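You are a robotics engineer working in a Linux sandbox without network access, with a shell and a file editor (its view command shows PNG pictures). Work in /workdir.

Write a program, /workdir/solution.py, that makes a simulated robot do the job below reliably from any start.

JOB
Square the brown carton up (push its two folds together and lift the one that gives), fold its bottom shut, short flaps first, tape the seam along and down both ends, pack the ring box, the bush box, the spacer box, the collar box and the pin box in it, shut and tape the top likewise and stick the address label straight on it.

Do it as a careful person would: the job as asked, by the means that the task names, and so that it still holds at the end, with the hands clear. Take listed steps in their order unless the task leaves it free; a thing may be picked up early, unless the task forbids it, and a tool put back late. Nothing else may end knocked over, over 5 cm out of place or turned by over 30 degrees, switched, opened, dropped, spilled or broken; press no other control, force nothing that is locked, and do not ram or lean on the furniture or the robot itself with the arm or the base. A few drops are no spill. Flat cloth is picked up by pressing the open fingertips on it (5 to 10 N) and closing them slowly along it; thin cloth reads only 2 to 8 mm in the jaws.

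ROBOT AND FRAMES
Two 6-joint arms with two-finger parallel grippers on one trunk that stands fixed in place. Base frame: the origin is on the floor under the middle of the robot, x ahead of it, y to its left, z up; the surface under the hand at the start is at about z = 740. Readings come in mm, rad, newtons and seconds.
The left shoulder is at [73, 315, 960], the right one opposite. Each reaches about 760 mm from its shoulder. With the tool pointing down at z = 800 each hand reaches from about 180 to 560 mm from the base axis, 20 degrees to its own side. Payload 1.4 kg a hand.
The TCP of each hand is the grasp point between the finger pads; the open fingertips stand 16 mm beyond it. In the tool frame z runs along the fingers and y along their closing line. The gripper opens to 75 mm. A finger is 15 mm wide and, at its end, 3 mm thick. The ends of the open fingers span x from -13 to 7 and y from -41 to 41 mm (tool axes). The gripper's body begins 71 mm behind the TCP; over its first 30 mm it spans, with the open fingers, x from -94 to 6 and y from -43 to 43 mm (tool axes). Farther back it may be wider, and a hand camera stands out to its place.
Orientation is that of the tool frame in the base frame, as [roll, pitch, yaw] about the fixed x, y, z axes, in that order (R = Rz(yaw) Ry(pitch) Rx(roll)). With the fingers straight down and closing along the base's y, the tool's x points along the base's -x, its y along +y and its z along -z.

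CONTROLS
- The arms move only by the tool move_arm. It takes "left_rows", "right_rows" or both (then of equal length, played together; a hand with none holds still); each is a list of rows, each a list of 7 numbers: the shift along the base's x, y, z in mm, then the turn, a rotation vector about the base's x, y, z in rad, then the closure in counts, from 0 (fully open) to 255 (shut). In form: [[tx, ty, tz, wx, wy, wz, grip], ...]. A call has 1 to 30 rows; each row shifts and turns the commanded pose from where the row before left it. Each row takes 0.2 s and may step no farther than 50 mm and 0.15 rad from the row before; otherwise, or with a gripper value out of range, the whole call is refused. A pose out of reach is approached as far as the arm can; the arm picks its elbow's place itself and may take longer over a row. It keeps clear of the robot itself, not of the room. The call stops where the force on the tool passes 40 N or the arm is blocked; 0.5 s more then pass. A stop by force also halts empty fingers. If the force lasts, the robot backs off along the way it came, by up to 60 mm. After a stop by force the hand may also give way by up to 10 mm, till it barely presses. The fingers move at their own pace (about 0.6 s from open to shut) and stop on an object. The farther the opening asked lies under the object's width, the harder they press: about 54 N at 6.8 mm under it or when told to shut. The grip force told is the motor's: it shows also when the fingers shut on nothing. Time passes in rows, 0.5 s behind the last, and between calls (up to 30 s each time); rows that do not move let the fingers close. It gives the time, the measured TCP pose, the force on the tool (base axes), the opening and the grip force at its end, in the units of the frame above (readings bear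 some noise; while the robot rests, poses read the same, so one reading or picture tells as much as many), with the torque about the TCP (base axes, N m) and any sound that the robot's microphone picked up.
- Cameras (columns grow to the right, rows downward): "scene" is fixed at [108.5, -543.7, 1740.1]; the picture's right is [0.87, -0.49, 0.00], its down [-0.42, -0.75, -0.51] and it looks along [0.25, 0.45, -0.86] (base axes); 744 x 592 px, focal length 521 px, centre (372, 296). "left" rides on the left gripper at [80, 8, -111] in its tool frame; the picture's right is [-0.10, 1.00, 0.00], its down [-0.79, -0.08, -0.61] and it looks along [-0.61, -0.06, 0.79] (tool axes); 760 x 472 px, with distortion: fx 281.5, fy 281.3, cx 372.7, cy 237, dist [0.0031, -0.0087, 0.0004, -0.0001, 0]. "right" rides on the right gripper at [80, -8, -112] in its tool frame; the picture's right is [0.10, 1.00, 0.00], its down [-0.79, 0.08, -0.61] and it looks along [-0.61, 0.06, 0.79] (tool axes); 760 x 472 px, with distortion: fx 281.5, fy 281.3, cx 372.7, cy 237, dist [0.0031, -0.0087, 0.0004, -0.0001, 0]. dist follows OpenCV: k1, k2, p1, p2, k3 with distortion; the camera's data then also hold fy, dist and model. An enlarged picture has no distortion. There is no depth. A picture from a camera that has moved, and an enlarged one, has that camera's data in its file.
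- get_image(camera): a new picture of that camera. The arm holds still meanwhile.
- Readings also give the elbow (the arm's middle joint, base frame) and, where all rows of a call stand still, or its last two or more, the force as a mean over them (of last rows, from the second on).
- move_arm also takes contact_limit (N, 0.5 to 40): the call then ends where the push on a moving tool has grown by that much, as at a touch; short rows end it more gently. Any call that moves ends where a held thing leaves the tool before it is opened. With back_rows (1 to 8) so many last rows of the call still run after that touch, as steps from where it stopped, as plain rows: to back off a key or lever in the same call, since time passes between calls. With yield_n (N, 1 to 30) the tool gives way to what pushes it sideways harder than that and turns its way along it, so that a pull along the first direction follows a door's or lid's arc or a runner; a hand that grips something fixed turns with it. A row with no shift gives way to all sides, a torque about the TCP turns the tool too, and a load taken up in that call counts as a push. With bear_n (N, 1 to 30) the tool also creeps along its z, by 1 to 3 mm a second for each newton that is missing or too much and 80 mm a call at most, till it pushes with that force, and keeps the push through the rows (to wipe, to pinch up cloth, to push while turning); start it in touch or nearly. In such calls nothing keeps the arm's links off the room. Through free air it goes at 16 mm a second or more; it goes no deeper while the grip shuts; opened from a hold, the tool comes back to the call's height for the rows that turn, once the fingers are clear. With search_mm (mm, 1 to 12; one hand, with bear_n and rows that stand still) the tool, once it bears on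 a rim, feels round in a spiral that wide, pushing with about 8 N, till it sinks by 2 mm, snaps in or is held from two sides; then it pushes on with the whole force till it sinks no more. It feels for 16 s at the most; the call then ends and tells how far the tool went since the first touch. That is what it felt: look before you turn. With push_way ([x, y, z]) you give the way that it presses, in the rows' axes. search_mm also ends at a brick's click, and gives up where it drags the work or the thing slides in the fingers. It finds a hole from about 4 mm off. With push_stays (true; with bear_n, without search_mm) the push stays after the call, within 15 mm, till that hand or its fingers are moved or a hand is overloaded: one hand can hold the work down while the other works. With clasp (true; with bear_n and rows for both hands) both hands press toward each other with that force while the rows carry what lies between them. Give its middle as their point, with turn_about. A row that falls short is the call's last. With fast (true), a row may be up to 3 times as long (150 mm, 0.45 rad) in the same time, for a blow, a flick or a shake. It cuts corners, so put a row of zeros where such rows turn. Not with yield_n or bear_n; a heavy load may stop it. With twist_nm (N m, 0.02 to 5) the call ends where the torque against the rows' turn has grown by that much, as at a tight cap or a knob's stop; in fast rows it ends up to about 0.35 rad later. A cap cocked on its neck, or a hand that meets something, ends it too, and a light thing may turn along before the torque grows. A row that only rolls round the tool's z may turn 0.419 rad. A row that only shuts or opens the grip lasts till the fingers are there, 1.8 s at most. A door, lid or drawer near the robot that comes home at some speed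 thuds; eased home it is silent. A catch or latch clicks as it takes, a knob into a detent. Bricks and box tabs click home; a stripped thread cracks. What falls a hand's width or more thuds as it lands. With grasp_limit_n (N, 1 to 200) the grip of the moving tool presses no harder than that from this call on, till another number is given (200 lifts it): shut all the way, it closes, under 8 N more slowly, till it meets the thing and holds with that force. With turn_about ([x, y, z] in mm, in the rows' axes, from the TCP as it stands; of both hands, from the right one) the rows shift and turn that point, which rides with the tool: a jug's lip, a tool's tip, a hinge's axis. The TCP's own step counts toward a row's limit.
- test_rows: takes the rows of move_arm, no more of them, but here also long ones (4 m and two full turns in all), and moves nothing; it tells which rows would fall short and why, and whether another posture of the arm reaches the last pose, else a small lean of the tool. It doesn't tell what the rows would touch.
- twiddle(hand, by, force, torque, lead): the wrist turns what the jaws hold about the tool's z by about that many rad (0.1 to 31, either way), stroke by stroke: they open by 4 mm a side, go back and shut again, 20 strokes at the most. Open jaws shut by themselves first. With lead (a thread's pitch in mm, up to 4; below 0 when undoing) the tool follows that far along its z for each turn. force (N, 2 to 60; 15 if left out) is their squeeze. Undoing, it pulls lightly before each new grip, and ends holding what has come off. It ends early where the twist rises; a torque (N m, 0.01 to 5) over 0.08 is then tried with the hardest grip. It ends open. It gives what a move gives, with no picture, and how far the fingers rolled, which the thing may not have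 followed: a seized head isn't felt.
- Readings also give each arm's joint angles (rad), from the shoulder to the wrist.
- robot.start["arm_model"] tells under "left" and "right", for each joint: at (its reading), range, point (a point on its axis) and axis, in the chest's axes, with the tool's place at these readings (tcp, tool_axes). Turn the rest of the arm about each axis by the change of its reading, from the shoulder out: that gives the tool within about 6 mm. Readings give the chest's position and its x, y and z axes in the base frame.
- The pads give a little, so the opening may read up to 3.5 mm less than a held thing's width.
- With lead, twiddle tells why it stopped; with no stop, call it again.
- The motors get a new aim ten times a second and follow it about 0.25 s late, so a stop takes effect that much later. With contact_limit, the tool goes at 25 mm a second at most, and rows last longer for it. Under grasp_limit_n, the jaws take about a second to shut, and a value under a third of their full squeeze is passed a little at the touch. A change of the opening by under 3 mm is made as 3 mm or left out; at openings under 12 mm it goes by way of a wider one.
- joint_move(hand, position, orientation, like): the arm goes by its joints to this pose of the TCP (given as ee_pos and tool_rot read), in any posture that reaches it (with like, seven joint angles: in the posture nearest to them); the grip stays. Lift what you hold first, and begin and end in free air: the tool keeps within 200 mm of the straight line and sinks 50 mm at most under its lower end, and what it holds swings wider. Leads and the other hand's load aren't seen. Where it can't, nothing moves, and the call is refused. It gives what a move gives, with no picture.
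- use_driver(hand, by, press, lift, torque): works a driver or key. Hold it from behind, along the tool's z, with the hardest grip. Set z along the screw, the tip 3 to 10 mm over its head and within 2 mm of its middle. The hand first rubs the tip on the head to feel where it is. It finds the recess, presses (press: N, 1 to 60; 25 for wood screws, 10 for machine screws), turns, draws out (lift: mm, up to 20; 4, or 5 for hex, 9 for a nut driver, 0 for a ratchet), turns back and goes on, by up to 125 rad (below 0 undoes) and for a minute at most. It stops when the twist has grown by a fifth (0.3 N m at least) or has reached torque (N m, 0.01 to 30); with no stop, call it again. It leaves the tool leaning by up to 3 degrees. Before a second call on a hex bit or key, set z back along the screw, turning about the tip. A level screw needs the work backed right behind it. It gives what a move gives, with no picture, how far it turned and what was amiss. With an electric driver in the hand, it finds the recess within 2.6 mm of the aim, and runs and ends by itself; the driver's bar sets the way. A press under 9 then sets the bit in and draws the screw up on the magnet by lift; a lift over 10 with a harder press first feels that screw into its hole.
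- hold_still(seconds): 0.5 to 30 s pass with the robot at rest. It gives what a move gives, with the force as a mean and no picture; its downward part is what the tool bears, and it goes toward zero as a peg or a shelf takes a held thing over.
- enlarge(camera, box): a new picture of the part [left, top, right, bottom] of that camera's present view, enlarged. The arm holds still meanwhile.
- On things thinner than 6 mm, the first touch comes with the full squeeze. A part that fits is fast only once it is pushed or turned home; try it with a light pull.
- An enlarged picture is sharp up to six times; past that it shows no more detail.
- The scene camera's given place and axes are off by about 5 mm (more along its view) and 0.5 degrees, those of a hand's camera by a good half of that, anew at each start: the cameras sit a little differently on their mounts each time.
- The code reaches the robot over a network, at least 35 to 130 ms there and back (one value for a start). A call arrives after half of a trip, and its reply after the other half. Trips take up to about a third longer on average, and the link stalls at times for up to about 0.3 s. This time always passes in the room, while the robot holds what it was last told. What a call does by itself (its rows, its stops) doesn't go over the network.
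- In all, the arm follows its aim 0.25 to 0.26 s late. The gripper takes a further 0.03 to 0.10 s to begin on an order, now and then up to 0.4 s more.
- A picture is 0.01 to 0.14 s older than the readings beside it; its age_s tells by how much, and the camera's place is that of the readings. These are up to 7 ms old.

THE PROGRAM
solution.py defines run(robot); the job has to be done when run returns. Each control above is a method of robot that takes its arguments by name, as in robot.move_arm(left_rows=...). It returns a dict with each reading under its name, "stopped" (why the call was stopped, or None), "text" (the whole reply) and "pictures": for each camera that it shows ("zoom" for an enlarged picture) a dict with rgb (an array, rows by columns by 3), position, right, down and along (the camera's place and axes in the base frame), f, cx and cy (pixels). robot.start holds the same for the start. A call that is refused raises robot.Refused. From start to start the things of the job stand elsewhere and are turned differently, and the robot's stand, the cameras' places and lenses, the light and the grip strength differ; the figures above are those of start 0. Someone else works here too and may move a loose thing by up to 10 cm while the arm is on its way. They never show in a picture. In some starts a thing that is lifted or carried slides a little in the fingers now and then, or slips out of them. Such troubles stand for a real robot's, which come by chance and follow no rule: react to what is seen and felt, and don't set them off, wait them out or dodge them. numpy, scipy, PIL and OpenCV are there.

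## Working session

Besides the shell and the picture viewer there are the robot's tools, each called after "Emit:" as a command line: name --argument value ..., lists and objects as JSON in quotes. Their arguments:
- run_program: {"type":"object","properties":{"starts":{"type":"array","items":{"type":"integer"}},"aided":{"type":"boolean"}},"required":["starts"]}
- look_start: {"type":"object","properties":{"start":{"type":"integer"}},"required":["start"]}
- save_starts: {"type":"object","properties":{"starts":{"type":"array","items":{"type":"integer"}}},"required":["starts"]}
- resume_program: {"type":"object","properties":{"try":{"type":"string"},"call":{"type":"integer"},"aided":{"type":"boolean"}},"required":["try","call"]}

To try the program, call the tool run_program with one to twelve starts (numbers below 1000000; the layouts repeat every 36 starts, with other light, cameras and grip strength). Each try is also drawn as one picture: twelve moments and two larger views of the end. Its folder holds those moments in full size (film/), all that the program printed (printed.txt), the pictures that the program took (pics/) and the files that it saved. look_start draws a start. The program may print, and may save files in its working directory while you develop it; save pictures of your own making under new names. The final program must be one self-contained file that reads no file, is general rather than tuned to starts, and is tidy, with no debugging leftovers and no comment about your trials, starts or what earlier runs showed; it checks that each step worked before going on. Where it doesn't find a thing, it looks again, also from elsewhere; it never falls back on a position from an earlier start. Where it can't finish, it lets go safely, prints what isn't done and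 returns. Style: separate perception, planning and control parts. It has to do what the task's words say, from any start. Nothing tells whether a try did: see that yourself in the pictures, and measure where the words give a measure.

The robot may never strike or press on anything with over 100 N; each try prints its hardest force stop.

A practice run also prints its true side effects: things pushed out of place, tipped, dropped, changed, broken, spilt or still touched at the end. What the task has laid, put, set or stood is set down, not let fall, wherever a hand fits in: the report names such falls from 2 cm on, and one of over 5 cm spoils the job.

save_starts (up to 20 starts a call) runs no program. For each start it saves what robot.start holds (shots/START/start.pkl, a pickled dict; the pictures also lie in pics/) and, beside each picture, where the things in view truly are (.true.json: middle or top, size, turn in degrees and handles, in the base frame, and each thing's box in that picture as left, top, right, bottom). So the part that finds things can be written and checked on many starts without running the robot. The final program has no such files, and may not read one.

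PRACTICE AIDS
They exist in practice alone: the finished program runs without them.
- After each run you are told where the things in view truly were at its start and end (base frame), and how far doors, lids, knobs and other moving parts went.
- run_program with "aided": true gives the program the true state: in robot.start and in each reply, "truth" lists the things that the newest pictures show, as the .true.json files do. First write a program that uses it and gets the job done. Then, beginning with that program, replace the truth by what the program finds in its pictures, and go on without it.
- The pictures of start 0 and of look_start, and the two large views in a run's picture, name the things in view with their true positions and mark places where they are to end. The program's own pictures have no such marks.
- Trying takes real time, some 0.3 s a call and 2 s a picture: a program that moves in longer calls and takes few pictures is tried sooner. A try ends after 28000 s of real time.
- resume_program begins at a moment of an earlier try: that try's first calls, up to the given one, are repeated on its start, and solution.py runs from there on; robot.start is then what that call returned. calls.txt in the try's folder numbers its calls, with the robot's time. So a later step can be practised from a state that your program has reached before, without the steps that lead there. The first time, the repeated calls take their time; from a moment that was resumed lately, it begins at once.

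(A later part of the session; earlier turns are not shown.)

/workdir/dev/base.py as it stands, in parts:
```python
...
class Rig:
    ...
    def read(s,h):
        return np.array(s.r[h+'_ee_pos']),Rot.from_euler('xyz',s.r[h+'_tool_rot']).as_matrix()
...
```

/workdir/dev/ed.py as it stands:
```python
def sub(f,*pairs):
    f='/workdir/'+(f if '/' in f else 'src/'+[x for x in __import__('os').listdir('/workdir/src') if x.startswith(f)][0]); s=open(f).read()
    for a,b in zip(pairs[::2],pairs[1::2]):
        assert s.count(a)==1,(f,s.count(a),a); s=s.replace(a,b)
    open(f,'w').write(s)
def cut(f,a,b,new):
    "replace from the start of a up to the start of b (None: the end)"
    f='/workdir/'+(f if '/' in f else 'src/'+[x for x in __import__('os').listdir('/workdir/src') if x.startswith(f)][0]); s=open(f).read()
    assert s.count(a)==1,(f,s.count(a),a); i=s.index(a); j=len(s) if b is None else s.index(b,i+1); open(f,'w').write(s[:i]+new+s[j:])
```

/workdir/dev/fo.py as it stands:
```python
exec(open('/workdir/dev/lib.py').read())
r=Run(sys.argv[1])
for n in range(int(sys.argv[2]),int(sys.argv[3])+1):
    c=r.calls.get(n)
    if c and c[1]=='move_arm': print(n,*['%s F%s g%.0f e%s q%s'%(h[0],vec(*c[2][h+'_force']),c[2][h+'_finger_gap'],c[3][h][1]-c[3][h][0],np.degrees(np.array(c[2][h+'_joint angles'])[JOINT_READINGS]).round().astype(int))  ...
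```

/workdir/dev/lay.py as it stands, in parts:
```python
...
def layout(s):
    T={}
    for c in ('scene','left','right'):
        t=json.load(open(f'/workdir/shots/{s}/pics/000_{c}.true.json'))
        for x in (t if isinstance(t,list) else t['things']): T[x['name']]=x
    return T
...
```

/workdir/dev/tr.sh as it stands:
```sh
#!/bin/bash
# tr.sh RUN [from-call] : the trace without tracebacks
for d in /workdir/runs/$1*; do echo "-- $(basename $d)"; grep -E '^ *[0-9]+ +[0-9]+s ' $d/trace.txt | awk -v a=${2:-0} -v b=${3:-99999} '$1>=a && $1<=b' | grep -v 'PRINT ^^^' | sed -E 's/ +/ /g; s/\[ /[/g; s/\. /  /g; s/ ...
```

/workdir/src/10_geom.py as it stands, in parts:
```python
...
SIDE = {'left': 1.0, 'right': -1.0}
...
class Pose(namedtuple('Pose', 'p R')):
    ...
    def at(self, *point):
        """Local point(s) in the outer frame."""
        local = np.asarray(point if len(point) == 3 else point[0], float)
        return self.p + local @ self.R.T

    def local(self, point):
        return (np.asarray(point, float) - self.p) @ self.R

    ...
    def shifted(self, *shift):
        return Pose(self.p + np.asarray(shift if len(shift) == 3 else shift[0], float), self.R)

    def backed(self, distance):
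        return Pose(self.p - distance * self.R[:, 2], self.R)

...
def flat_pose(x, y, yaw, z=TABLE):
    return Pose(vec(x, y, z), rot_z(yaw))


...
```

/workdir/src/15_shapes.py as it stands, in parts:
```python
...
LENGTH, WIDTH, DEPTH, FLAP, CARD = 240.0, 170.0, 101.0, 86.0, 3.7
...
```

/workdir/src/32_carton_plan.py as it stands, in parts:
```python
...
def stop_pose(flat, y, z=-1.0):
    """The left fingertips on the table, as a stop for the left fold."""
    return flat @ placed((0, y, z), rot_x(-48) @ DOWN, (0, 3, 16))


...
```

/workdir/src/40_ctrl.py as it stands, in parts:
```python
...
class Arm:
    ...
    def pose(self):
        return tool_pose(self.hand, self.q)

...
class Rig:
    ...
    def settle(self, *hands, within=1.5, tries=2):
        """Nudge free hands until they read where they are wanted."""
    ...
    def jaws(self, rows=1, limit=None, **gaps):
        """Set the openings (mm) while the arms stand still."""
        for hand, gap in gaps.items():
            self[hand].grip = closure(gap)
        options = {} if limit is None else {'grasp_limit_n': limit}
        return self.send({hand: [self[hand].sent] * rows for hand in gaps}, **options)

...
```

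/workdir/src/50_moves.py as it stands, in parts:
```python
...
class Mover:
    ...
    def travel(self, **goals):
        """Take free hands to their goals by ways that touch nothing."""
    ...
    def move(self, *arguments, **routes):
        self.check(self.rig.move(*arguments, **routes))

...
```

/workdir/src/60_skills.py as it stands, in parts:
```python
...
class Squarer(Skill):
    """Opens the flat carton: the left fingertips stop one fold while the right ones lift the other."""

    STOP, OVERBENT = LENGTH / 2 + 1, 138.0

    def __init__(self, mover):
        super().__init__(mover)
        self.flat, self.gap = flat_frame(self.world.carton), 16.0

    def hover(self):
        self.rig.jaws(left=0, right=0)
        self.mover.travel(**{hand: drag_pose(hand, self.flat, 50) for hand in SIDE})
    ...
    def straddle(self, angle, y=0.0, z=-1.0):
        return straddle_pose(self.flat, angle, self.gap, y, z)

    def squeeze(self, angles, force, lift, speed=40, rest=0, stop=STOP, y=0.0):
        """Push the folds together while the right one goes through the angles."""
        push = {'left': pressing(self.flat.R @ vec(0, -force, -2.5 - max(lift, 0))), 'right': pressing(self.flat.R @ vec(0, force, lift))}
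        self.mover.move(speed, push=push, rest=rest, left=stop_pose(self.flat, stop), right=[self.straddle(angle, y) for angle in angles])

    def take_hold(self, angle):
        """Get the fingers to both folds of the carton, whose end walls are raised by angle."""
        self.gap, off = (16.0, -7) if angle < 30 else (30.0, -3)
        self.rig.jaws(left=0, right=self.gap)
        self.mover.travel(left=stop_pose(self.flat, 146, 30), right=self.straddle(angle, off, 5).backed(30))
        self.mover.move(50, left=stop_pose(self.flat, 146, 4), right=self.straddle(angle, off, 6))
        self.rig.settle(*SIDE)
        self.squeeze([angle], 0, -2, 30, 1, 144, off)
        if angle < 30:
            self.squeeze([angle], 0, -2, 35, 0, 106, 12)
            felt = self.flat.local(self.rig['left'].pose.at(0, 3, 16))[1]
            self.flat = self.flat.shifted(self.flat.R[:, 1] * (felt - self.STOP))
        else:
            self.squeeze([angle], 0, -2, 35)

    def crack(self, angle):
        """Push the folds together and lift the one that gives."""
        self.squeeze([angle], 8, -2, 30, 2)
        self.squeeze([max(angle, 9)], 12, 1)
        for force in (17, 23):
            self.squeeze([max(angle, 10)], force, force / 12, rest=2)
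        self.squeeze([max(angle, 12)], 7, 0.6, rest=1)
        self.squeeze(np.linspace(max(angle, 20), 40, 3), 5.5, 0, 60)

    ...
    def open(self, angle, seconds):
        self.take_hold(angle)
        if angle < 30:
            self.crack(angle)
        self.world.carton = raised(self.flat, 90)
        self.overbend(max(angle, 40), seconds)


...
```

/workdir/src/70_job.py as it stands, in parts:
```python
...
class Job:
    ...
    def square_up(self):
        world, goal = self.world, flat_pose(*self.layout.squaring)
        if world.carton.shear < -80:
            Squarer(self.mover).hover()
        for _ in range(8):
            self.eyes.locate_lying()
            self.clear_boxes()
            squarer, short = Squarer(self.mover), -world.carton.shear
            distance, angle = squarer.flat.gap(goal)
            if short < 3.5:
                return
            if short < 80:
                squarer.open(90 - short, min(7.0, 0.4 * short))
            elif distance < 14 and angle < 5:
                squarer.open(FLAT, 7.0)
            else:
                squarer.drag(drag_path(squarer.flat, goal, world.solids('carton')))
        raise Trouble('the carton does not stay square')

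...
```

View /workdir/runs/091_start9/film.png

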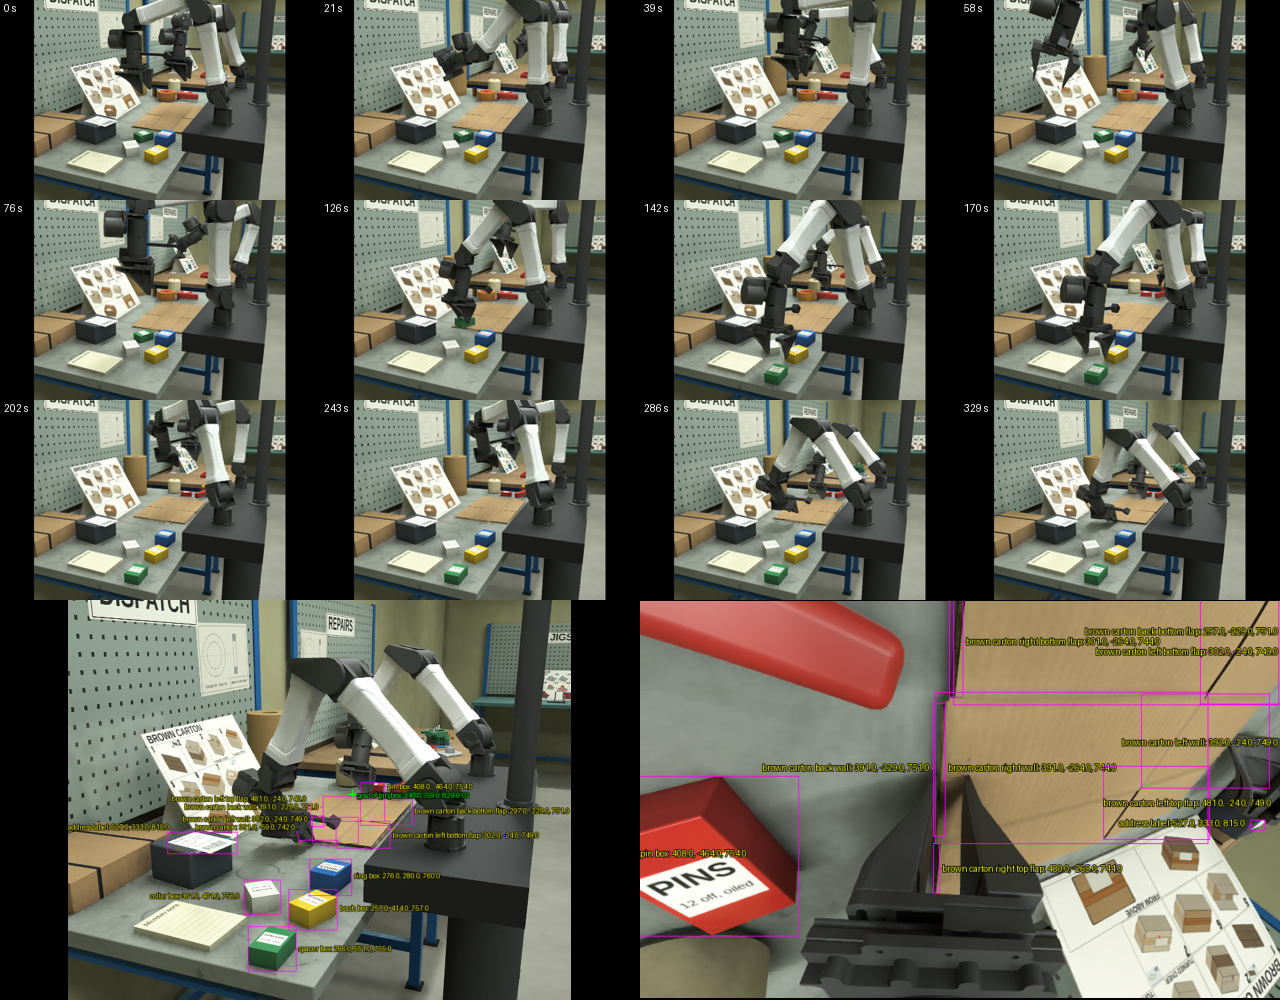

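```bash
cd /workdir && cat > dev/e1.py <<'E'
exec(open('/workdir/dev/ed.py').read())
cut('60', "    def take_hold(self, angle):", "    def crack(self", '''    def take_hold(self, angle):
        """Set the left fingertips down short of their fold, and push the carton up to them by the other fold."""
        self.gap, off = (16.0, -7) if angle < 30 else (30.0, -3)
        stop = self.STOP + self.PLAY
        self.rig.jaws(left=0, right=self.gap)
        self.mover.travel(left=stop_pose(self.flat, stop, 30), right=self.straddle(angle, off, 5).backed(30))
        self.mover.move(50, left=stop_pose(self.flat, stop, 4), right=self.straddle(angle, off, 6))
        self.rig.settle(*SIDE)
        self.squeeze([angle], 0, -2, 30, 1, stop, off)
        self.squeeze([angle], 0, -1.5, 35, 0, stop, self.PLAY + (14 if angle < 30 else 0))
        felt = self.flat.local(self.rig['left'].pose.at(0, 3, 16))[1]
        self.flat = self.flat.shifted(self.flat.R[:, 1] * (felt - self.STOP))

''')
sub('60', "STOP, OVERBENT = LENGTH / 2 + 1, 138.0", "STOP, PLAY, OVERBENT = LENGTH / 2 + 1, 14.0, 138.0")
sub('70', "world, goal = self.world, flat_pose(*self.layout.squaring)", "world, goal = self.world, flat_pose(*self.layout.squaring).shifted(0, -Squarer.PLAY / 2, 0)")
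E
python3 dev/e1.py; W=150 dev/tr.sh 091_start30 | tail -n +4; W=150 dev/tr.sh 091_start16 0 175| tail -n +5;  W=150 dev/tr.sh 091_start13 0 175| tail -n +5
```

```text
 62 77s gauge [-5.4 2.4 0 ] -0.09249181022702913 2.422195938306345
 62 77s flat [360.4 86.5 740 ] 14.8 gun [316 -323.2 769 ] 20.76493370359338 label [521.7 349.6 815 ] {'ring box': array([432.1, 386.3]), 'bush box': a
 62 77s layout [410 -60 0] [400 0 0] [445 -65 42] [400 -25 0] [390 -50 0] [420 -110 30] [250 -360 769.] -90.0
 62 77s == 1 make room
 66 112s pin box [322 -471.7 754 ] 18 err [0.2 -1.5 0 ] -0.1 tilt 0
 66 112s > pick right lean 0 gap 62 [322 -471.7 754 ]/18 2.5 [322 -471.7 754 ]
 71 119s gap 39.6
 71 119s > put right lean 0 gap 62 [354 -412 754.]/-30
 82 139s spacer box [400.8 291.6 755 ] 26 err [-0.2 -1.1 0 ] -0.3 tilt 0
 82 139s > pick left lean 12 gap 68 [400.8 291.6 755 ]/26 2.5 [400.8 291.6 755 ]
 88 147s gap 45.5
 88 147s > put left lean 12 gap 68 [270 552 755.]/-30
 99 166s ring box [433.1 386.2 760 ] 82 err [0.9 -0.5 0 ] 1.2 tilt 0
 99 166s > pick left lean 0 gap 75 [433.1 386.2 760 ]/82 2.5 [433.1 386.2 760 ]
 107 177s !! stopped stopped in row 1 (left hand): the force on the tool passed its limit at 44 N (the readings are from after the stop); the commande
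 108 178s PRINT make room: the grasp missed
 108 178s > recover
 115 187s ring box [434 386.4 760 ] 82 err [1.8 -0.3 0 ] 1.2 tilt 0
 115 187s > pick left lean 0 gap 68 [434 386.4 760 ]/82 2.5 [434 386.4 760 ]
 124 200s PRINT make room: the grasp missed
 124 200s > recover
 129 206s ring box [433.9 386.6 760 ] 82 err [1.8 -0.1 0 ] 1.3 tilt 0
 129 206s > pick left lean 0 gap 68 [433.9 386.6 760 ]/82 2.5 [433.9 386.6 760 ]
 138 219s PRINT make room: the grasp missed
 138 219s > recover
 143 226s ring box [472.6 389.8 760 ] 83 err [2.4 0.1 0 ] -0.8 tilt 0
 143 226s PRINT make room: there is no way to grasp the ring box
 143 226s PRINT FAILED make room
 62 78s flat [317.6 100.5 740 ] 25.8 gun [327 -307.1 769 ] -6.232979818192986 label [500.1 306 815 ] {'ring box': array([308.1, 401.4]), 'bush box': a
 62 78s layout [350 -60 0] [340 -25 0] [425 -165 36] [380 25 0] [390 0 0] [440 -85 30] [270 -420 769.] -100.0
 62 78s == 1 make room
 66 114s pin box [320.8 -478.6 754 ] 100 err [1.6 -1.4 0 ] 0.0 tilt 0
 66 114s > pick right lean 0 gap 62 [320.8 -478.6 754 ]/100 2.5 [320.8 -478.6 754 ]
 71 121s gap 39.6
 71 121s > put right lean 0 gap 62 [354 -454 754.]/90
 83 147s collar box [410.1 294.7 756 ] 83 err [0.9 0.3 0 ] 0.1 tilt 0
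 83 147s > pick left lean 0 gap 72 [410.1 294.7 756 ]/83 2.5 [410.1 294.7 756 ]
 91 159s ! left hand out of reach, approached as far as the arm can: row 1 (row 1: the arm can't take that pose from this posture; short by 0.0 mm and
 92 160s PRINT make room: the grasp missed
 92 160s > recover
 99 173s collar box [443.9 295.3 756 ] 88 err [0.8 0 0 ] -0.1 tilt 0
 103 184s collar box [434.1 293.1 756 ] 89 err [-9 -2.2 0 ] 0.3 tilt 0
 107 190s collar box [438.1 293.2 756 ] 89 err [-5 -2.1 0 ] 0.7 tilt 0
 107 190s > pick left lean 25 gap 75 [438.1 293.2 756 ]/89 2.5 [438.1 293.2 756 ]
 116 202s PRINT make room: the grasp missed
 116 202s > recover
 124 213s collar box [440.2 300 756 ] 89 err [-2.8 -1.3 0 ] -0.8 tilt 0
 124 213s > pick left lean 25 gap 75 [440.2 300 756 ]/89 2.5 [440.2 300 756 ]
 133 225s PRINT make room: the grasp missed
 133 225s > recover
 138 234s collar box [434.9 298.7 756 ] 90 err [-8 -2.6 0 ] 0.1 tilt 0
 138 234s > pick left lean 40 gap 75 [434.9 298.7 756 ]/90 2.5 [434.9 298.7 756 ]
 146 245s gap 63.6
 146 245s > put left lean 40 gap 75 [256 552 756.]/90
 157 263s red tape gun [325.7 -306.1 769 ] -6 err [-3.6 0.3 0 ] 0.1 tilt 0
 157 263s > pick right lean 0 gap 50 [325.7 -306.1 769 ]/-6 4.0 [426.8 -302.3 769 ]
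 162 271s gap 21.8
 162 271s > put right lean 0 gap 50 [270 -420 769.]/-100
 169 285s == 2 square the carton up
 175 295s carton [355.5 24.8 25.9] z 746 up 0.01 shear -87.4 l=-1 r=0 n=0 f=0 fit 0.77 moved [1 0.9 0.1] err [-0.7 1.4 -0.9] | bb=0 fb=0 lb=0 rb=-0 bt
 62 79s flat [364.8 133.1 740 ] -0.1 gun [294.2 -300 769 ] 5.239444406227555 label [513.1 378.4 815 ] {'ring box': array([381.9, 314.8]), 'bush box': 
 62 79s layout [410 -35 0] [400 0 0] [425 -165 36] [400 0 0] [390 -25 0] [420 -110 30] [250 -340 769.] -80.0
 62 79s == 1 make room
 66 113s pin box [333.7 -390.5 754 ] 6 err [1.9 1.1 0 ] -0.2 tilt 0
 66 113s > pick right lean 0 gap 62 [333.7 -390.5 754 ]/6 2.5 [333.7 -390.5 754 ]
 73 123s gap 39.5
 73 123s > put right lean 0 gap 62 [396 -496 754.]/-120
 84 144s collar box [397.4 474.4 756 ] 94 err [-5.4 3.1 0 ] -1.7 tilt 0
 88 147s collar box [397.3 475.1 756 ] 95 err [-5.6 3.9 0 ] -0.5 tilt 0
 88 147s > pick left lean 12 gap 72 [397.3 475.1 756 ]/95 2.5 [397.3 475.1 756 ]
 96 158s PRINT make room: the grasp missed
 96 158s > recover
 100 167s ring box [382.1 315.6 760 ] 168 err [0.6 0.3 0 ] 0.4 tilt 0
 100 167s > pick left lean 12 gap 75 [382.1 315.6 760 ]/168 2.5 [382.1 315.6 760 ]
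 108 178s gap 53.8
 108 178s > put left lean 12 gap 75 [270 552 760.]/180
 120 198s spacer box [554.4 210.1 755 ] 61 err [2.1 -0.7 0 ] -0.6 tilt 0
 120 198s > pick left lean 12 gap 68 [554.4 210.1 755 ]/61 2.5 [554.4 210.1 755 ]
 128 209s gap 45.6
 128 209s > put left lean 12 gap 68 [368 384 755.]/90
 141 233s red tape gun [292.9 -299.7 769 ] 5 err [-3.2 0.9 0 ] 0.3 tilt 0
 141 233s > pick right lean 0 gap 50 [292.9 -299.7 769 ]/5 4.0 [391.1 -275.7 769 ]
 147 242s gap 21.8
 147 242s > put right lean 0 gap 50 [250 -340 769.]/-80
 154 254s == 2 square the carton up
 160 263s carton [364.7 45.9 -0.1] z 744 up 0.01 shear -88.0 l=0 r=0 n=0 f=-0 fit 0.78 moved [-0 -2.2 -0.1] | bb=0 fb=0 lb=0 rb=-0 bt=0 ft=0 lt=0 rt=-
 164 266s carton [364.8 46.8 -0 ] z 745 up 0.01 shear -87.9 l=-1 r=0 n=-1 f=-1 fit 0.84 moved [0.1 -1.4 0 ] err [1 -1.5 -1.9] | bb=0 fb=0 lb=0 ft=0 lt
 164 266s > drag 
 174 283s carton [408 -112.5 -0.8] z 744 up 0.00 shear -88.0 l=-0 r=0 n=0 f=0 fit 0.79 moved [-2 7.4 -0.8] | bb=0 fb=0 lb=0 bt=0 ft=0 lt=0 bw=178 lw=2
 174 283s > take_hold 2.0
```

```bash
cd /workdir && python3 dev/fo.py 091_start30 99 108 left; python3 dev/fo.py 091_start30 117 124 left; python3 dev/fo.py 091_start16 84 92 left;  python3 dev/fo.py 091_start13 89 96 left; grep -n "TABLE\b" src/24_things.py src/28_world.py; cat src/28_world.py; sed -n 88,106p src/15_shapes.py; grep -n "def feeder" -A12 src/*.py
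```

```text
100 l F[-8.2  1.3  0. ] g75 e[-0.8  1.1  1.8] q[  -6   27  104   48   88 -100]
101 l F[-1.7 -1.2 13.3] g74 e[ 1.1  1.2 20.7] q[  -5   28  105   45   89 -100]
102 l F[-4.8 -3.1 23. ] g74 e[ 0.6  1.2 18.6] q[  -6   28  105   45   89 -100]
103 l F[-5.9 -3.5 25.4] g74 e[ 0.3  0.8 18.3] q[  -6   28  106   44   89 -100]
104 l F[-8.4 -3.1 26.9] g74 e[ 0.7  1.1 43. ] q[  -6   28  106   44   89 -100]
105 l F[-12.3  -5.   35.7] g73 e[-0.   1.1 39.4] q[  -6   29  107   43   89 -100]
106 l F[-8.3 -5.6 30.1] g0 e[32.8 -2.7 39.3] q[  -5   29  107   35   87 -101]
107 l F[-2.4 -1.5  5.5] g69 e[ 5.1  1.9 45.5] q[  -6   28  107   42   89 -100]
108 l F[-3.6 -2.  -2.1] g75 e[ 0.3 -0.8 -1.3] q[  -6   27  104   47   88 -100]
117 l F[-3.3 -0.9 15. ] g68 e[ 0.3 -0.  20.5] q[  -8   29  104   46   88 -102]
118 l F[-5.7 -2.8 23.2] g67 e[-0.1  0.3 18.6] q[  -8   29  104   46   88 -102]
119 l F[-5.3 -2.6 25.7] g67 e[-0.4  0.6 18.1] q[  -8   29  105   45   89 -102]
120 l F[-9.4 -4.1 26.9] g67 e[ 0.1  0.8 43.1] q[  -8   29  105   45   89 -102]
121 l F[-11.5  -4.6  36.2] g67 e[-0.7  0.4 39. ] q[  -7   29  105   44   89 -102]
122 l F[-9.  -6.  30.4] g0 e[30.4 -2.9 38.9] q[  -7   30  105   37   88 -102]
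123 l F[-11.9  -6.2  37.6] g67 e[-0.7  0.8 38.7] q[  -7   30  105   44   90 -102]
124 l F[-0.6 -2.2 -4.8] g68 e[ 0.6 -1.2 -1.8] q[  -8   28  103   48   88 -102]
84 l F[-6.   2.8  0. ] g72 e[-1.5  0.   1.1] q[ 12  25 110  43  91 -85]
85 l F[0.1 0.1 4. ] g72 e[-4.8  1.1  3.1] q[ 12  28 112  38  91 -85]
86 l F[-1.4  0.7  6. ] g72 e[-4.7  0.7  1.6] q[ 12  28 112  37  91 -85]
87 l F[-8.7  1.7  5.1] g72 e[-5.5  1.4  0.3] q[ 12  28 112  37  91 -85]
88 l F[-4.2 -0.2 12.6] g72 e[-11.1   2.1  14.1] q[ 12  30 113  36  91 -85]
89 l F[-6.9  0.1 20.9] g71 e[-10.4   2.2  13. ] q[ 12  30 113  36  91 -85]
90 l F[-3.6  0.5 16.8] g0 e[10.2  1.7 12. ] q[ 12  31 113  31  92 -85]
91 l F[-1.1 -1.1  5. ] g72 e[-9.8  5.2 16.5] q[ 12  30 113  36  93 -84]
92 l F[-0.7 -1.1 -2.8] g72 e[ -8.   -2.1 -37.4] q[ 12  28 116  33  91 -84]
89 l F[ 3.6  1.5 -2.6] g72 e[ 0.1  0.5 -0.9] q[-26  29 103  42 101  68]
90 l F[ 0.9 -1.   4.1] g72 e[0.2 0.2 3.3] q[-27  32 105  37 101  67]
91 l F[ 0.8 -1.8  3.1] g72 e[ 0.5  0.4 -0.5] q[-27  32 105  36 101  67]
92 l F[-2.9 -1.7 10.8] g72 e[-0.9 -3.3 14.5] q[-28  34 105  35 100  66]
93 l F[0.  0.4 3.2] g72 e[  5.3   1.1 -12.2] q[-27  38 106  28 101  67]
94 l F[2.4 0.2 2.6] g32 e[  5.7   2.7 -12.2] q[-28  38 106  28 101  67]
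95 l F[ 1.4 -0.3  0.5] g72 e[  6.4   2.  -11.5] q[-27  38 106  28 101  67]
96 l F[-0.6  1.7 -5.2] g72 e[-1.1  1.6 -0.8] q[-26  28 104  41 101  68]
src/24_things.py:31:    pattern = [(TABLE + 10, 'card', 1.0, patch((-132, -200), (132, 200), 8)), (TABLE + 10, 'card', -1.0, frame_around(137, 205))]
src/24_things.py:60:    return Block(flat_pose(*place, TABLE + size[2] / 2), vec(*size) / 2)
src/24_things.py:73:    x, y, top = size[0] / 2, size[1] / 2, TABLE + size[2]
src/24_things.py:82:    top = TABLE + GUN_HEIGHT + 26
src/24_things.py:87:        return flat_pose(*place, TABLE + GUN_HEIGHT) @ Pose(-GUN_ROLL, np.eye(3))
src/24_things.py:137:    front, yaw = table_edge(views, hiders, vec(240, 0, TABLE), vec(0, 1, 0), 1040, 140)
src/24_things.py:151:    corner, cell = vec(100, -760, TABLE), 8.0
src/24_things.py:152:    grid = level_grid(corner, (940, 760), TABLE, cell)
src/24_things.py:155:        suspect &= solid.distance(grid + (0, 0, solid.pose.p[2] - TABLE)) > 24


class World:
    """What is known of the things on the table. A thing in a hand or in the carton is not listed."""

    def __init__(self):
        self.clutter = [block(ORIGIN, (170, -900, 700), (1000, 900, 880)), block(ORIGIN, (630, -700, 700), (1000, 700, 1030))]
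        self.table = self.label = self.gun = self.carton = None
        self.boxes = {}

    def things(self):
        things = {name: [box] for name, box in self.boxes.items()}
        for name, thing, shape in (('feeder', self.label, feeder_solids), ('gun', self.gun, gun_solids),
                                   ('carton', self.carton, Carton.solids)):
            if thing:
                things[name] = shape(thing)
        return things

    def remove(self, name):
        if name == 'gun':
            self.gun = None
        else:
            del self.boxes[name]

    def solids(self, *left_out):
        return STAND + self.clutter + [solid for name, solids in self.things().items() if name not in left_out for solid in solids]

    def fixtures(self):
        """What is never to be moved."""
        return self.solids('gun', 'carton', *BOXES)

def clearance(points, solids, far=80.0):
    """Least distance of the points from the solids; no more than far."""
    low, high = points.min(axis=0), points.max(axis=0)
    for solid in solids:
        if norm(solid.pose.p - np.clip(solid.pose.p, low, high)) - solid.reach < far:
            far = min(far, float(solid.distance(points).min()))
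    return far


ORIGIN = Pose(np.zeros(3), np.eye(3))
STAND = [block(ORIGIN, (-70, -430, 792), (170, 430, 852)), drum(ORIGIN, (-20, 0, 1200), 45, 400)]
SHOULDERS = [drum(ORIGIN, (60, 300 * side, 1000), 68, 150) for side in SIDE.values()]
TIP = vec(0, 0, 16)
FINGER_SECTIONS = ((16, -9, 3), (8, -17, 5.5), (0, -25, 8), (-10, -35, 11), (-20, -45, 15),
                   (-30, -57, 19), (-40, -75, 23), (-52, -97, 23))        # z, least x, thickness
FINGER = np.vstack([shell((x, 0, z), (6, t, z), 14.0) for z, x, t in FINGER_SECTIONS])


src/15_shapes.py:241:def feeder_solids(label):
src/15_shapes.py-242-    return [block(label, (-35, -60, -75), (86, 60, 0)), block(label, (-57, -38, -1), (57, 38, 1))]
src/15_shapes.py-243-
src/15_shapes.py-244-
src/15_shapes.py-245-GUN_ROLL, ROLLER, ROLLER_RADIUS = vec(131, 26, 0), vec(235, -33, 0), 12.0
src/15_shapes.py-246-GUN_HEIGHT, GUN_WEIGHT, GUN_MIDDLE = 29.0, 4.0, vec(100, 15, 0)
src/15_shapes.py-247-
src/15_shapes.py-248-
src/15_shapes.py-249-def gun_solids(gun):
src/15_shapes.py-250-    """The tape gun; its frame lies amid the handle, x toward the head, y toward the roll."""
src/15_shapes.py-251-    return [block(gun, (-60, -10, -18), (65, 10, 18)), drum(gun, GUN_ROLL, 54, 27),
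src/15_shapes.py-252-            drum(gun, ROLLER, ROLLER_RADIUS, 28), block(gun, (65, -32, -29), (230, 0, -25)),
src/15_shapes.py-253-            block(gun, (180, -30, -25), (226, -5, 25))]
```

View /workdir/runs/091_start30/film.png

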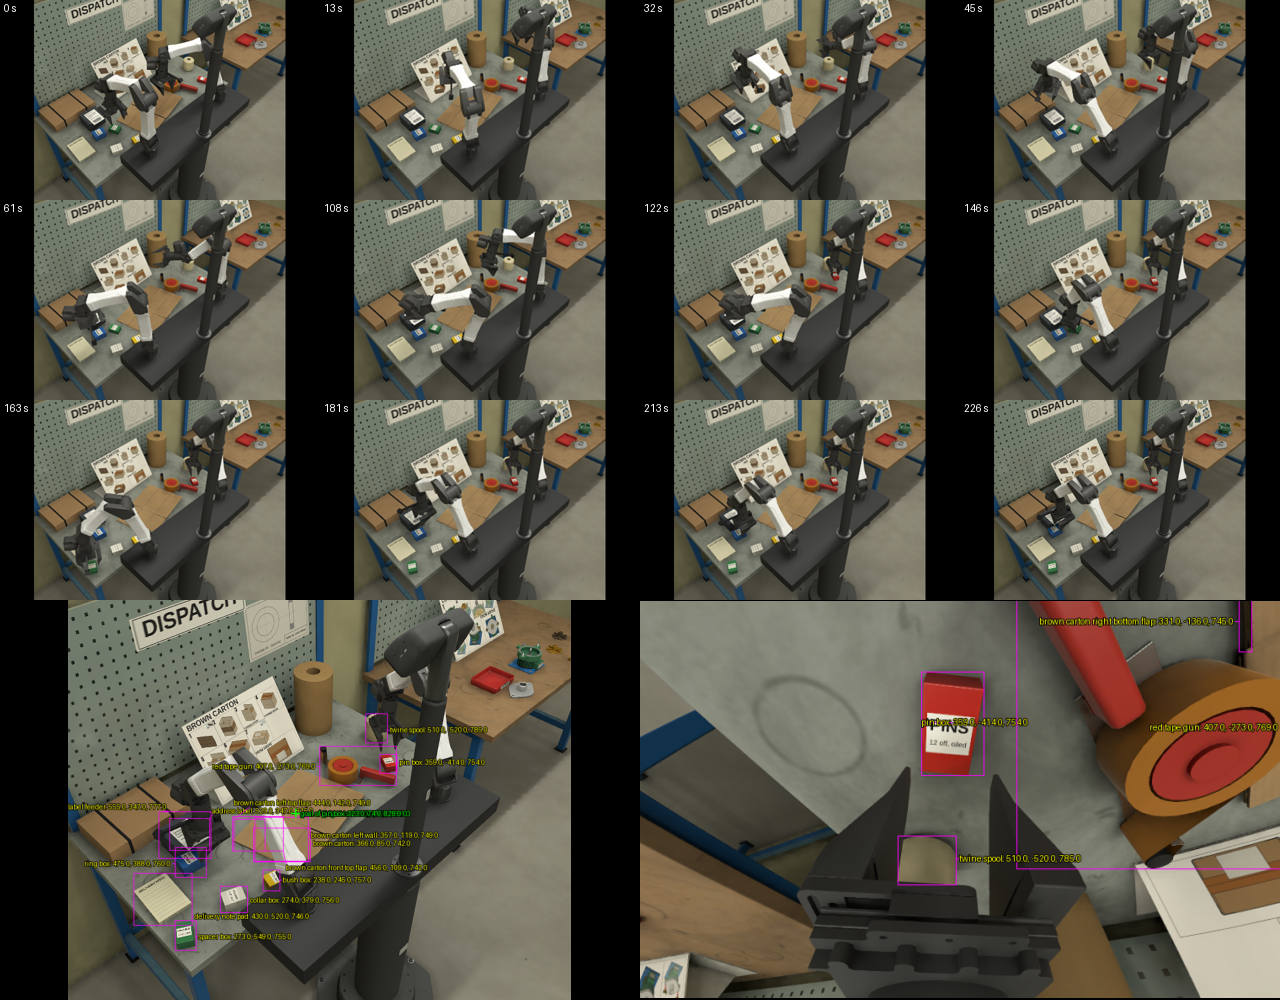

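```bash
cd /workdir && W=175 dev/tr.sh 091_start13 270 372 | cut -d'|' -f1; echo; W=190 dev/tr.sh 091_start5 300 999 | cut -d'|' -f1 | grep -v roll
```

```text
-- 091_start13
 271 468s gap 21.8
 271 468s > first_end
 276 479s hold [46 -0 0.] 2.3 true tilt 90
 280 486s roll (-134.7, -57.0, -15.0) [2.5 0 ] [-134.3 2.2 -55.1]
 281 487s roll (-134.7, -57.0, -15.0) [4.6 0 ] [-134.3 2.3 -57.3]
 282 488s roll (-134.7, -57.0, -15.0) [7.2 0 ] [-133.1 1.3 -57.4]
 283 490s roll (-134.7, -8, -15.0) (np.float64(7.15), 0) [-132 1.7 -12.5]
 284 492s roll (-137.7, -8, -15.0) [-135.8 1.7 -7.4]
 285 494s roll (-146.7, -57.0, -15.0) [-143.6 2.6 -52.3]
 286 495s roll (-134.7, -57.0, -15.0) [3.4 0 ] [-136.7 0 -56.2]
 287 496s roll (-134.7, -57.0, -15.0) [6.3 0 ] [-134.9 0.1 -56.5]
 288 497s roll (-134.7, -57.0, -15.0) [9.8 0 ] [-132.8 0.1 -56.5]
 289 500s roll (-134.7, -8, -15.0) (np.float64(9.75), 0) [-127.7 5 -11.1]
 290 501s roll (-137.7, -8, -15.0) [-140.1 0.4 -5 ]
 291 503s roll (-146.7, -57.0, -15.0) [-144.9 3.2 -54.3]
 292 506s roll (-200, 35, -15.0) [-196.6 1.5 35.1]
 293 507s PRINT tape the bottom: the tape does not take
 293 507s > recover
 293 507s > put right lean 0 gap 50 [250 -340 769.]/-80
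 306 530s carton [432.9 -160.7 36.6] z 875 up 1.00 shear -1.9 l=91 r=90 n=49 f=47 fit 0.96 moved [6.3 5.3 2.5] err [3 1.7 -0.8] 
 311 538s red tape gun [248.3 -338.5 769 ] -80 err [3.2 3.6 0 ] 0.3 tilt 0
 311 538s > pick right lean 0 gap 50 [248.3 -338.5 769 ]/-80 4.0 [280.7 -434.3 769 ]
 319 550s gap 21.8
 319 550s > first_end
 324 561s hold [45.7 -0 0 ] 3.1 true tilt 90
 327 566s roll (-134.7, -57.0, -15.0) [2.5 0 ] [-134.4 0.6 -53.7]
 328 567s roll (-134.7, -57.0, -15.0) [4.6 0 ] [-135 -0 -56.1]
 329 569s roll (-134.7, -57.0, -15.0) [7.2 0 ] [-133.7 0.4 -57 ]
 330 571s roll (-134.7, -8, -15.0) (np.float64(7.15), 0) [-132.1 2.3 -11.5]
 331 573s roll (-137.7, -8, -15.0) [-136.4 4 -6.5]
 332 574s roll (-146.7, -57.0, -15.0) [-144.5 3.2 -54.2]
 333 576s roll (-134.7, -57.0, -15.0) [3.4 0 ] [-136.4 0.4 -57.1]
 334 577s roll (-134.7, -57.0, -15.0) [6.3 0 ] [-135 -0.1 -57.4]
 335 578s roll (-134.7, -57.0, -15.0) [9.8 0 ] [-133.3 -0.1 -56.5]
 336 580s roll (-134.7, -8, -15.0) (np.float64(9.75), 0) [-128.2 4.1 -11.1]
 337 582s roll (-137.7, -8, -15.0) [-140 -0 -6.2]
 338 584s roll (-146.7, -57.0, -15.0) [-143.1 3.2 -54 ]
 339 586s roll (-200, 35, -15.0) [-198.6 0.4 37.9]
 340 588s PRINT tape the bottom: the tape does not take
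 340 588s > recover
 341 590s > put right lean 0 gap 50 [250 -340 769.]/-80
 354 612s carton [440.3 -159.3 38.8] z 876 up 1.00 shear -4.9 l=92 r=90 n=49 f=47 fit 0.96 moved [7.4 1.3 2.2] err [4.9 -1.5 -0.3] 
 354 612s > carry 
 367 634s carton [428.8 -162.2 38.5] z 876 up 1.00 shear -2.6 l=92 r=90 n=49 f=46 fit 0.94 moved [3.8 2.8 2.5] err [2.9 0.7 0.2] 

-- 091_start5
 302 548s gap 21.8
 302 548s > put right lean 0 gap 50 [330 -360 769.]/-80
 315 573s red tape gun [329.7 -360.5 769 ] -80 err [2.4 2.9 0 ] 0.5 tilt 0
 315 573s > pick right lean 0 gap 50 [329.7 -360.5 769 ]/-80 4.0 [361.6 -456.5 769 ]
 322 588s gap 21.8
 322 588s > first_end
 327 598s hold [45 0 0.] -1.0 true tilt 91
 334 609s ! heard: rip
 336 612s > hold_flaps
 344 626s > along_seam
 347 631s ! heard: rip
 349 635s ! heard: rip, rip
 352 648s ! heard: rip, rip, rip, rip
 353 649s ! heard: snap
 353 649s > second_end
 358 665s test every row is in reach
 360 668s !! stopped stopped in row 3 (left hand): the arm was blocked (hand on something outside); the commanded pose is now the measured one ('left', array([1 , -1.4, 1.1]), array([9 , -12
 360 668s PRINT tape the bottom: stopped in row 3 (left hand): the arm was blocked (hand on something outside); the commanded pose is now the measured one
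 360 668s > recover
 364 674s > put right lean 0 gap 50 [330 -360 769.]/-80
 377 710s carton [470.2 -146.3 40.8] z 877 up 1.00 shear -1.0 l=91 r=90 n=83 f=81 fit 0.95 moved [5.7 -4.9 0.3] err [1.5 2.5 1 ] 
 377 710s tape share 0.98
 377 710s tape share 0.00
 382 724s red tape gun [335.2 -366.7 769 ] -80 err [3.2 2.8 0 ] -0.2 tilt 0
 382 724s > pick right lean 0 gap 50 [335.2 -366.7 769 ]/-80 4.0 [367.6 -462.4 769 ]
 388 737s gap 21.8
 388 737s > first_end
 393 748s PRINT tape the bottom: the tape gun has shifted in the fingers
 393 748s > recover
 393 748s > put right lean 0 gap 50 [330 -360 769.]/-80
 406 771s carton [470.1 -146.1 40.7] z 877 up 1.00 shear -1.1 l=85 r=90 n=87 f=90 fit 0.95 moved [-0.1 0.3 -0 ] err [1.4 2.8 1.3] 
 406 771s tape share 1.00
 406 771s tape share 0.00
 411 782s red tape gun [332.9 -369.8 769 ] -80 err [1.9 2.7 0 ] 0.8 tilt 0
 411 782s > pick right lean 0 gap 50 [332.9 -369.8 769 ]/-80 4.0 [365.3 -465.6 769 ]
 416 794s gap 21.8
 416 794s > first_end
 421 805s hold [45.3 -0 0 ] 0.3 true tilt 91
 428 816s ! heard: rip
 430 819s > hold_flaps
 438 832s > along_seam
 440 836s ! heard: rip
 443 841s ! heard: rip, rip
 446 854s ! heard: rip, rip, rip, rip
 447 856s ! heard: snap
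 447 856s > second_end
 450 868s test every row is in reach
 453 872s ! right hand out of reach, approached as far as the arm can: row 3 (row 3: the arm would meet the other arm; short by 6.0 mm and 0.017 rad)
 453 872s PRINT tape the bottom: out of reach
 453 872s PRINT FAILED tape the bottom
```

```bash
cd /workdir && grep layout runs/091_start{8,5}/trace.txt | cut -c1-220; W=175 dev/tr.sh 091_start5 322 361 | cut -d'|' -f1; W=130 dev/tr.sh 091_start8 | awk '/first_end/{f=1} f{print} /== 5/{exit}' | cut -d'|' -f1; python3 dev/fo.py 091_start5 354 360; python3 dev/fo.py 091_start5 448 453; grep -n "def gun_over" -B14 -A62 src/32_carton_plan.py
```

```text
runs/091_start8/trace.txt:  62    79s layout [390 -35   0] [400   0   0] [ 445 -165   36] [400   0   0] [390 -25   0] [ 420 -110   30] [ 330. -360.  769.] -80.0
runs/091_start5/trace.txt:  62    79s layout [410 -35   0] [400   0   0] [ 465 -140   42] [420   0   0] [390   0   0] [440 -85  36] [ 330. -360.  769.] -80.0
-- 091_start5
 322 588s gap 21.8
 322 588s > first_end
 327 598s hold [45 0 0.] -1.0 true tilt 91
 331 604s roll (-134.7, -57.0, -15.0) [2.5 0 ] [-132.9 0.3 -59 ]
 332 606s roll (-134.7, -57.0, -15.0) [4.6 0 ] [-133.8 -0.4 -59.1]
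 333 607s roll (-134.7, -57.0, -15.0) [7.2 0 ] [-133 -0.8 -59.4]
 334 609s ! heard: rip
 334 609s roll (-134.7, -8, -15.0) (np.float64(7.15), 0) [-131.5 1.8 -14.9]
 335 610s roll (-137.7, -8, -15.0) [-135.1 1.9 -11.8]
 336 612s > hold_flaps
 344 626s > along_seam
 345 628s roll (-98, 20, -15.0) [-93.7 1.5 18 ]
 346 630s roll (-100, 12, -12) [0 -2.3] [-96.4 2 10.8]
 347 631s ! heard: rip
 347 631s roll (-100, 12, -12) [0 -4.2] [-96.9 1.6 10.8]
 348 632s roll (-100, 12, -12) [0 -6.5] [-97.3 2 10.3]
 349 635s ! heard: rip, rip
 349 635s roll (-40, 12, -10) (0.5, -6.5) [-40.4 -0.9 10.3]
 352 648s ! heard: rip, rip, rip, rip
 353 649s ! heard: snap
 353 649s roll (113, 12, 30) (0.5, -6.5) [127.4 20.5 -23.2]
 353 649s > second_end
 354 655s roll (146, -14, 62.0) [151 -0.8 -13.3]
 358 665s test every row is in reach
 359 666s roll (138, -14, 62.0) [143.4 -2.3 -13.2]
 360 668s !! stopped stopped in row 3 (left hand): the arm was blocked (hand on something outside); the commanded pose is now the measured one ('left', array([1 , -1.4, 1.1]),
 360 668s PRINT tape the bottom: stopped in row 3 (left hand): the arm was blocked (hand on something outside); the commanded pose is now the measured one
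 360 668s > recover
 299 533s > first_end
 303 541s hold [42.1 0 0 ] 1.0 true tilt 91
 307 548s roll (-134.7, -57.0, -15.0) [2.5 0 ] [-134.3 3.9 -57.4]
 308 549s ! heard: rip
 308 549s roll (-134.7, -57.0, -15.0) [4.6 0 ] [-134.5 3.5 -59.4]
 309 550s roll (-134.7, -57.0, -15.0) [7.2 0 ] [-133.3 3.1 -60.1]
 310 552s ! heard: rip
 310 552s roll (-134.7, -8, -15.0) (np.float64(7.15), 0) [-133.3 4 -16 ]
 311 554s roll (-137.7, -8, -15.0) [-136.2 4.3 -13 ]
 312 555s > hold_flaps
 320 569s > along_seam
 321 572s roll (-98, 20, -15.0) [-100.5 2.6 22.3]
 322 573s ! heard: rip
 322 573s roll (-100, 12, -12) [0 -2.3] [-98.7 6.6 5.5]
 323 574s roll (-100, 12, -12) [0 -4.2] [-99.9 5.5 5.8]
 324 575s roll (-100, 12, -12) [0 -6.5] [-100.6 5.3 6.2]
 325 578s ! heard: rip, rip
 325 578s roll (-40, 12, -10) (0.5, -6.5) [-47.2 4.4 7.2]
 328 591s ! heard: rip, rip, rip, rip
 329 593s ! heard: rip
 329 593s roll (113, 12, 30) (0.5, -6.5) [111.5 5.4 8.4]
 329 593s > second_end
 330 597s roll (146, -14, 62.0) [148.5 4.8 -19.3]
 335 612s test every row is in reach
 336 614s roll (138, -14, 62.0) [141.3 3.9 -17.3]
 337 615s roll (134.7, -14, 62.0) [-2.3 0 ] [135.2 4.7 -15.7]
 338 616s roll (134.7, -14, 62.0) [-4.2 0 ] [134.2 4.5 -15.5]
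 339 617s ! heard: rip
 339 617s roll (134.7, -14, 62.0) [-6.5 0 ] [130.7 3.7 -13.6]
 340 620s ! heard: rip
 340 620s roll (134.7, -57.0, 62.0) (-6.5, 0) [128.4 7.4 -57.8]
 341 621s roll (140.7, -57.0, 62.0) [139 8.1 -61.3]
 344 632s ! heard: snap
 344 632s roll (200, 60, 45) [204.1 5.5 56.9]
 344 632s > put right lean 0 gap 50 [330 -360 769.]/-80
 356 654s carton [441 -168 35.6] z 875 up 1.00 shear -1.3 l=90 r=94 n=85 f=92 fit 0.95 moved [2.4 1.1 1.5] err [-0.1 -0.9 -1.3] 
 356 654s tape share 0.97
 356 654s tape share 1.00
 359 658s tape share 1.00
 359 658s == 5 turn the carton over
354 l F[4.2 3.8 0.1] g10 e[-1.8  1.8 -2.3] q[-44  10  95  40  89  51] r F[1.5 0.3 0.8] g22 e[-1.1  3.9  2.3] q[ 78  13 140 -66 129 -63]
355 l F[4.2 3.1 0.7] g10 e[-1.9  1.7 -1.5] q[-44  10  95  40  89  51] r F[ 0.3 -0.5  1.1] g22 e[-1.   3.7  4.6] q[ 78  14 140 -67 129 -64]
356 l F[2.7 3.7 1. ] g10 e[-2.2  1.4 -2.2] q[-44  10  95  40  89  51] r F[ 0.8  7.6 -7. ] g22 e[-1.8  1.1 -1.3] q[ 78  14 142 -68 128 -64]
357 l F[-2.9  1.1  2.7] g10 e[ 3.  -5.1 13.8] q[ 40  37  72  27  59 -81] r F[-0.5  5.5 -6.5] g22 e[-1.   0.4 -0.9] q[ 78  13 142 -68 128 -64]
359 l F[-1.6  1.4 19.8] g10 e[  5.8 -10.2  34.4] q[ 40  37  76  22  59 -81] r F[-0.4  8.1 -7.4] g22 e[-1.8  5.1  1.2] q[ 77  13 142 -68 127 -64]
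360 l F[ 1.  -1.4  1.1] g10 e[  9.  -12.7  43.8] q[ 40  37  75  22  59 -81] r F[ 0.6  1.7 -0.1] g22 e[ 3.3 -2.1 -5.7] q[ 76  12 142 -66 128 -63]
448 l F[5.1 4.5 1.8] g10 e[-1.9  0.3 -1.5] q[-44  10  95  40  89  51] r F[ 1.  -0.2  1.1] g22 e[ 0.8  0.3 -0.7] q[ 76  11 142 -65 127 -63]
449 l F[ 3.  -2.1  6.3] g10 e[ 1.4 -5.9 11.5] q[ 44  38  72  25  62 -77] r F[ 1.3 -0.6  0.3] g22 e[ 0.3 -0.1  0.7] q[ 77  11 142 -65 128 -63]
451 l F[-2.3  3.4 20.1] g10 e[-0.5 -7.2 33.7] q[ 44  38  74  23  61 -76] r F[ 0.4  6.5 -5.8] g22 e[-0.3  0.8  0.3] q[ 75  10 143 -66 126 -63]
452 l F[-3.5  3.9 19.3] g10 e[-0.6 -7.  33.5] q[ 44  38  74  23  61 -77] r F[ 2.3  6.4 -6.3] g22 e[ 5.5 -4.8 -2. ] q[ 74  10 144 -65 127 -65]
453 l F[-4.5  3.4 16.9] g10 e[ 4.1 -9.6 32. ] q[ 44  39  74  21  61 -78] r F[-0.3  7.4 -7.6] g22 e[ 3.4 -3.6 -5.3] q[ 73  10 145 -66 126 -64]
183-
184-
185-# ----------------------------------------------------------------------------- tape and label
186-
187-TAPE_GRASP = Pose(vec(45, 0, 0), rot_z(180) @ DOWN)       # the right hand in the gun's frame, to tape ...
188-CARRY_GRASP = Pose(vec(10, 0, 0), DOWN)                   # ... and to lay the gun somewhere else
189-TAB = 57.0                                                # how far down the end walls the roller runs ...
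190-WALL = LENGTH / 2 + 2.7 + ROLLER_RADIUS                   # ... and its u there
191-START_LEAN, END_LEAN, ROOF_AT = -15.0, 62.0, 25.0
192-ROLLER_PUSH, EMPTY_PROP, FULL_PROP = 6.5, 13.0, 8.0       # newtons; the empty carton has to be held down harder
193-ROLLER_WAY = ((-200, -25, -20), (-WALL, -TAB, START_LEAN), (-WALL, 18, START_LEAN), (0, 12, 0), (113, 12, 30),
194-              (142, 17, 50), (146, -14, END_LEAN), (WALL, -TAB, END_LEAN), (190, -10, 58), (200, 60, 45))
195-
196-
197:def gun_over(seam, u, z, lean):
198-    """The gun with its roller at (u, z) in the seam's frame and its handle leaning toward +u."""
199-    x, y = vec(-sin(lean), 0, -cos(lean)), vec(-cos(lean), 0, sin(lean))
200-    return seam @ placed((u, 0, z), np.column_stack([x, y, np.cross(x, y)]), ROLLER)
201-
202-
203-def roof_pose(seam, u, z):
204-    """The open left hand astride the seam."""
205-    return seam @ placed((ROOF_AT + u, 0, z), axes((-sin(48), 0, -cos(48)), (1, 0, 0)), (3, 0, 16))
206-
207-
208-def taping_body(seam, u, z, lean):
209-    return Body('right', solve_arm('right', gun_over(seam, u, z, lean) @ TAPE_GRASP)[0], 20, gun_solids(TAPE_GRASP.inverse()))
210-
211-
212-def second_end_postures(seam):
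213-    """The postures that the right arm is sent to while the gun runs down the left end."""
214-    return [strained('right', gun_over(seam, *place) @ TAPE_GRASP, -push * seam.R[:, 0], TAPE_GRASP.local(ROLLER))
215-            for place, push in zip((ROLLER_WAY[6], ROLLER_WAY[6], ROLLER_WAY[7], ROLLER_WAY[7]), (0, ROLLER_PUSH, ROLLER_PUSH, 0))]
216-
217-
218-def best_prop(seam, force):
219-    """Where the left fingertips can hold the carton down while the gun runs down the left end, and the room there.
220-
221-    The robot keeps the arms apart as they are sent, so the strained postures count too."""
222-    on_tool = hand_points(10)
223-    solids = [solid for place in ROLLER_WAY[6:8] for solid in body_solids(taping_body(seam, *place))]
224-    sent = [solid for q in second_end_postures(seam) for solid in arm_solids('right', q, 20)]
225-    options = [(lean / 6 + abs(w) * force / 60, placed(seam.at(u, w, 0), rot_z(yaw) @ rot_y(-lean) @ DOWN @ rot_z(spin), TIP))
226-               for u, w, (yaw, spin), lean in product((20, 70), (-60, -30, 0), ((-95, -45), (-85, 45), (-60, 45), (-20, -45)), (35, 45))]
227-
228-    def room(pose):
229-        least = min(2.5 * margin('left', [pose, pose.shifted(0, 0, 25)]), clearance(arm_points('left', solve_arm('left', pose)[0], on_tool), solids))
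230-        return min(least, clearance(arm_points('left', strained('left', pose, -force * UP, TIP), on_tool), sent) - 10) if least > 0 else least
231-
232-    return best_of(options, room, 28)
233-
234-
235-def taping_sweep(carton, prop):
236-    seam = carton.seam
237-    out = (sweep(carton.solids(), hand_points(72), left=[roof_pose(seam, 0, z) for z in (0, 90)])
238-           | sweep(on_tool=body_points(taping_body(seam, *ROLLER_WAY[0])), right=[gun_over(seam, *place) @ TAPE_GRASP for place in ROLLER_WAY]))
239-    return out._replace(spare=min(out.spare, best_prop(seam, prop)[1])) if out.spare > 0 else out
240-
241-
242-def label_frame(carton):
243-    """Where the label goes: on the near flap, beside the tape."""
244-    return carton.seam @ Pose(vec(0, 42, 0), rot_z(180))
245-
246-
247-Pinch = namedtuple('Pinch', 'pitch skew')
248-PINCH_AT = -44.0
249-PEEL_WAY = ((-62, 8), (-90, 30), (-108, 70), (-108, 110))
250-
251-
252-def pinch_pose(label, x, z, pinch):
253-    """The left fingertips, one above the other, at the label's free end."""
254-    return label @ placed((x, 0, z), rot_y(pinch.pitch) @ rot_z(pinch.skew) @ axes((1, 0, 0), (0, 1, 0)), TIP)
255-
256-
257-def peeling_line(label, pinch):
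258-    around = pinch_pose(label, PINCH_AT, -1, pinch)
259-    return [pinch_pose(label, PINCH_AT - 38, 2, pinch), around] + [pinch_pose(label, x, z, pinch) for x, z in PEEL_WAY]
```

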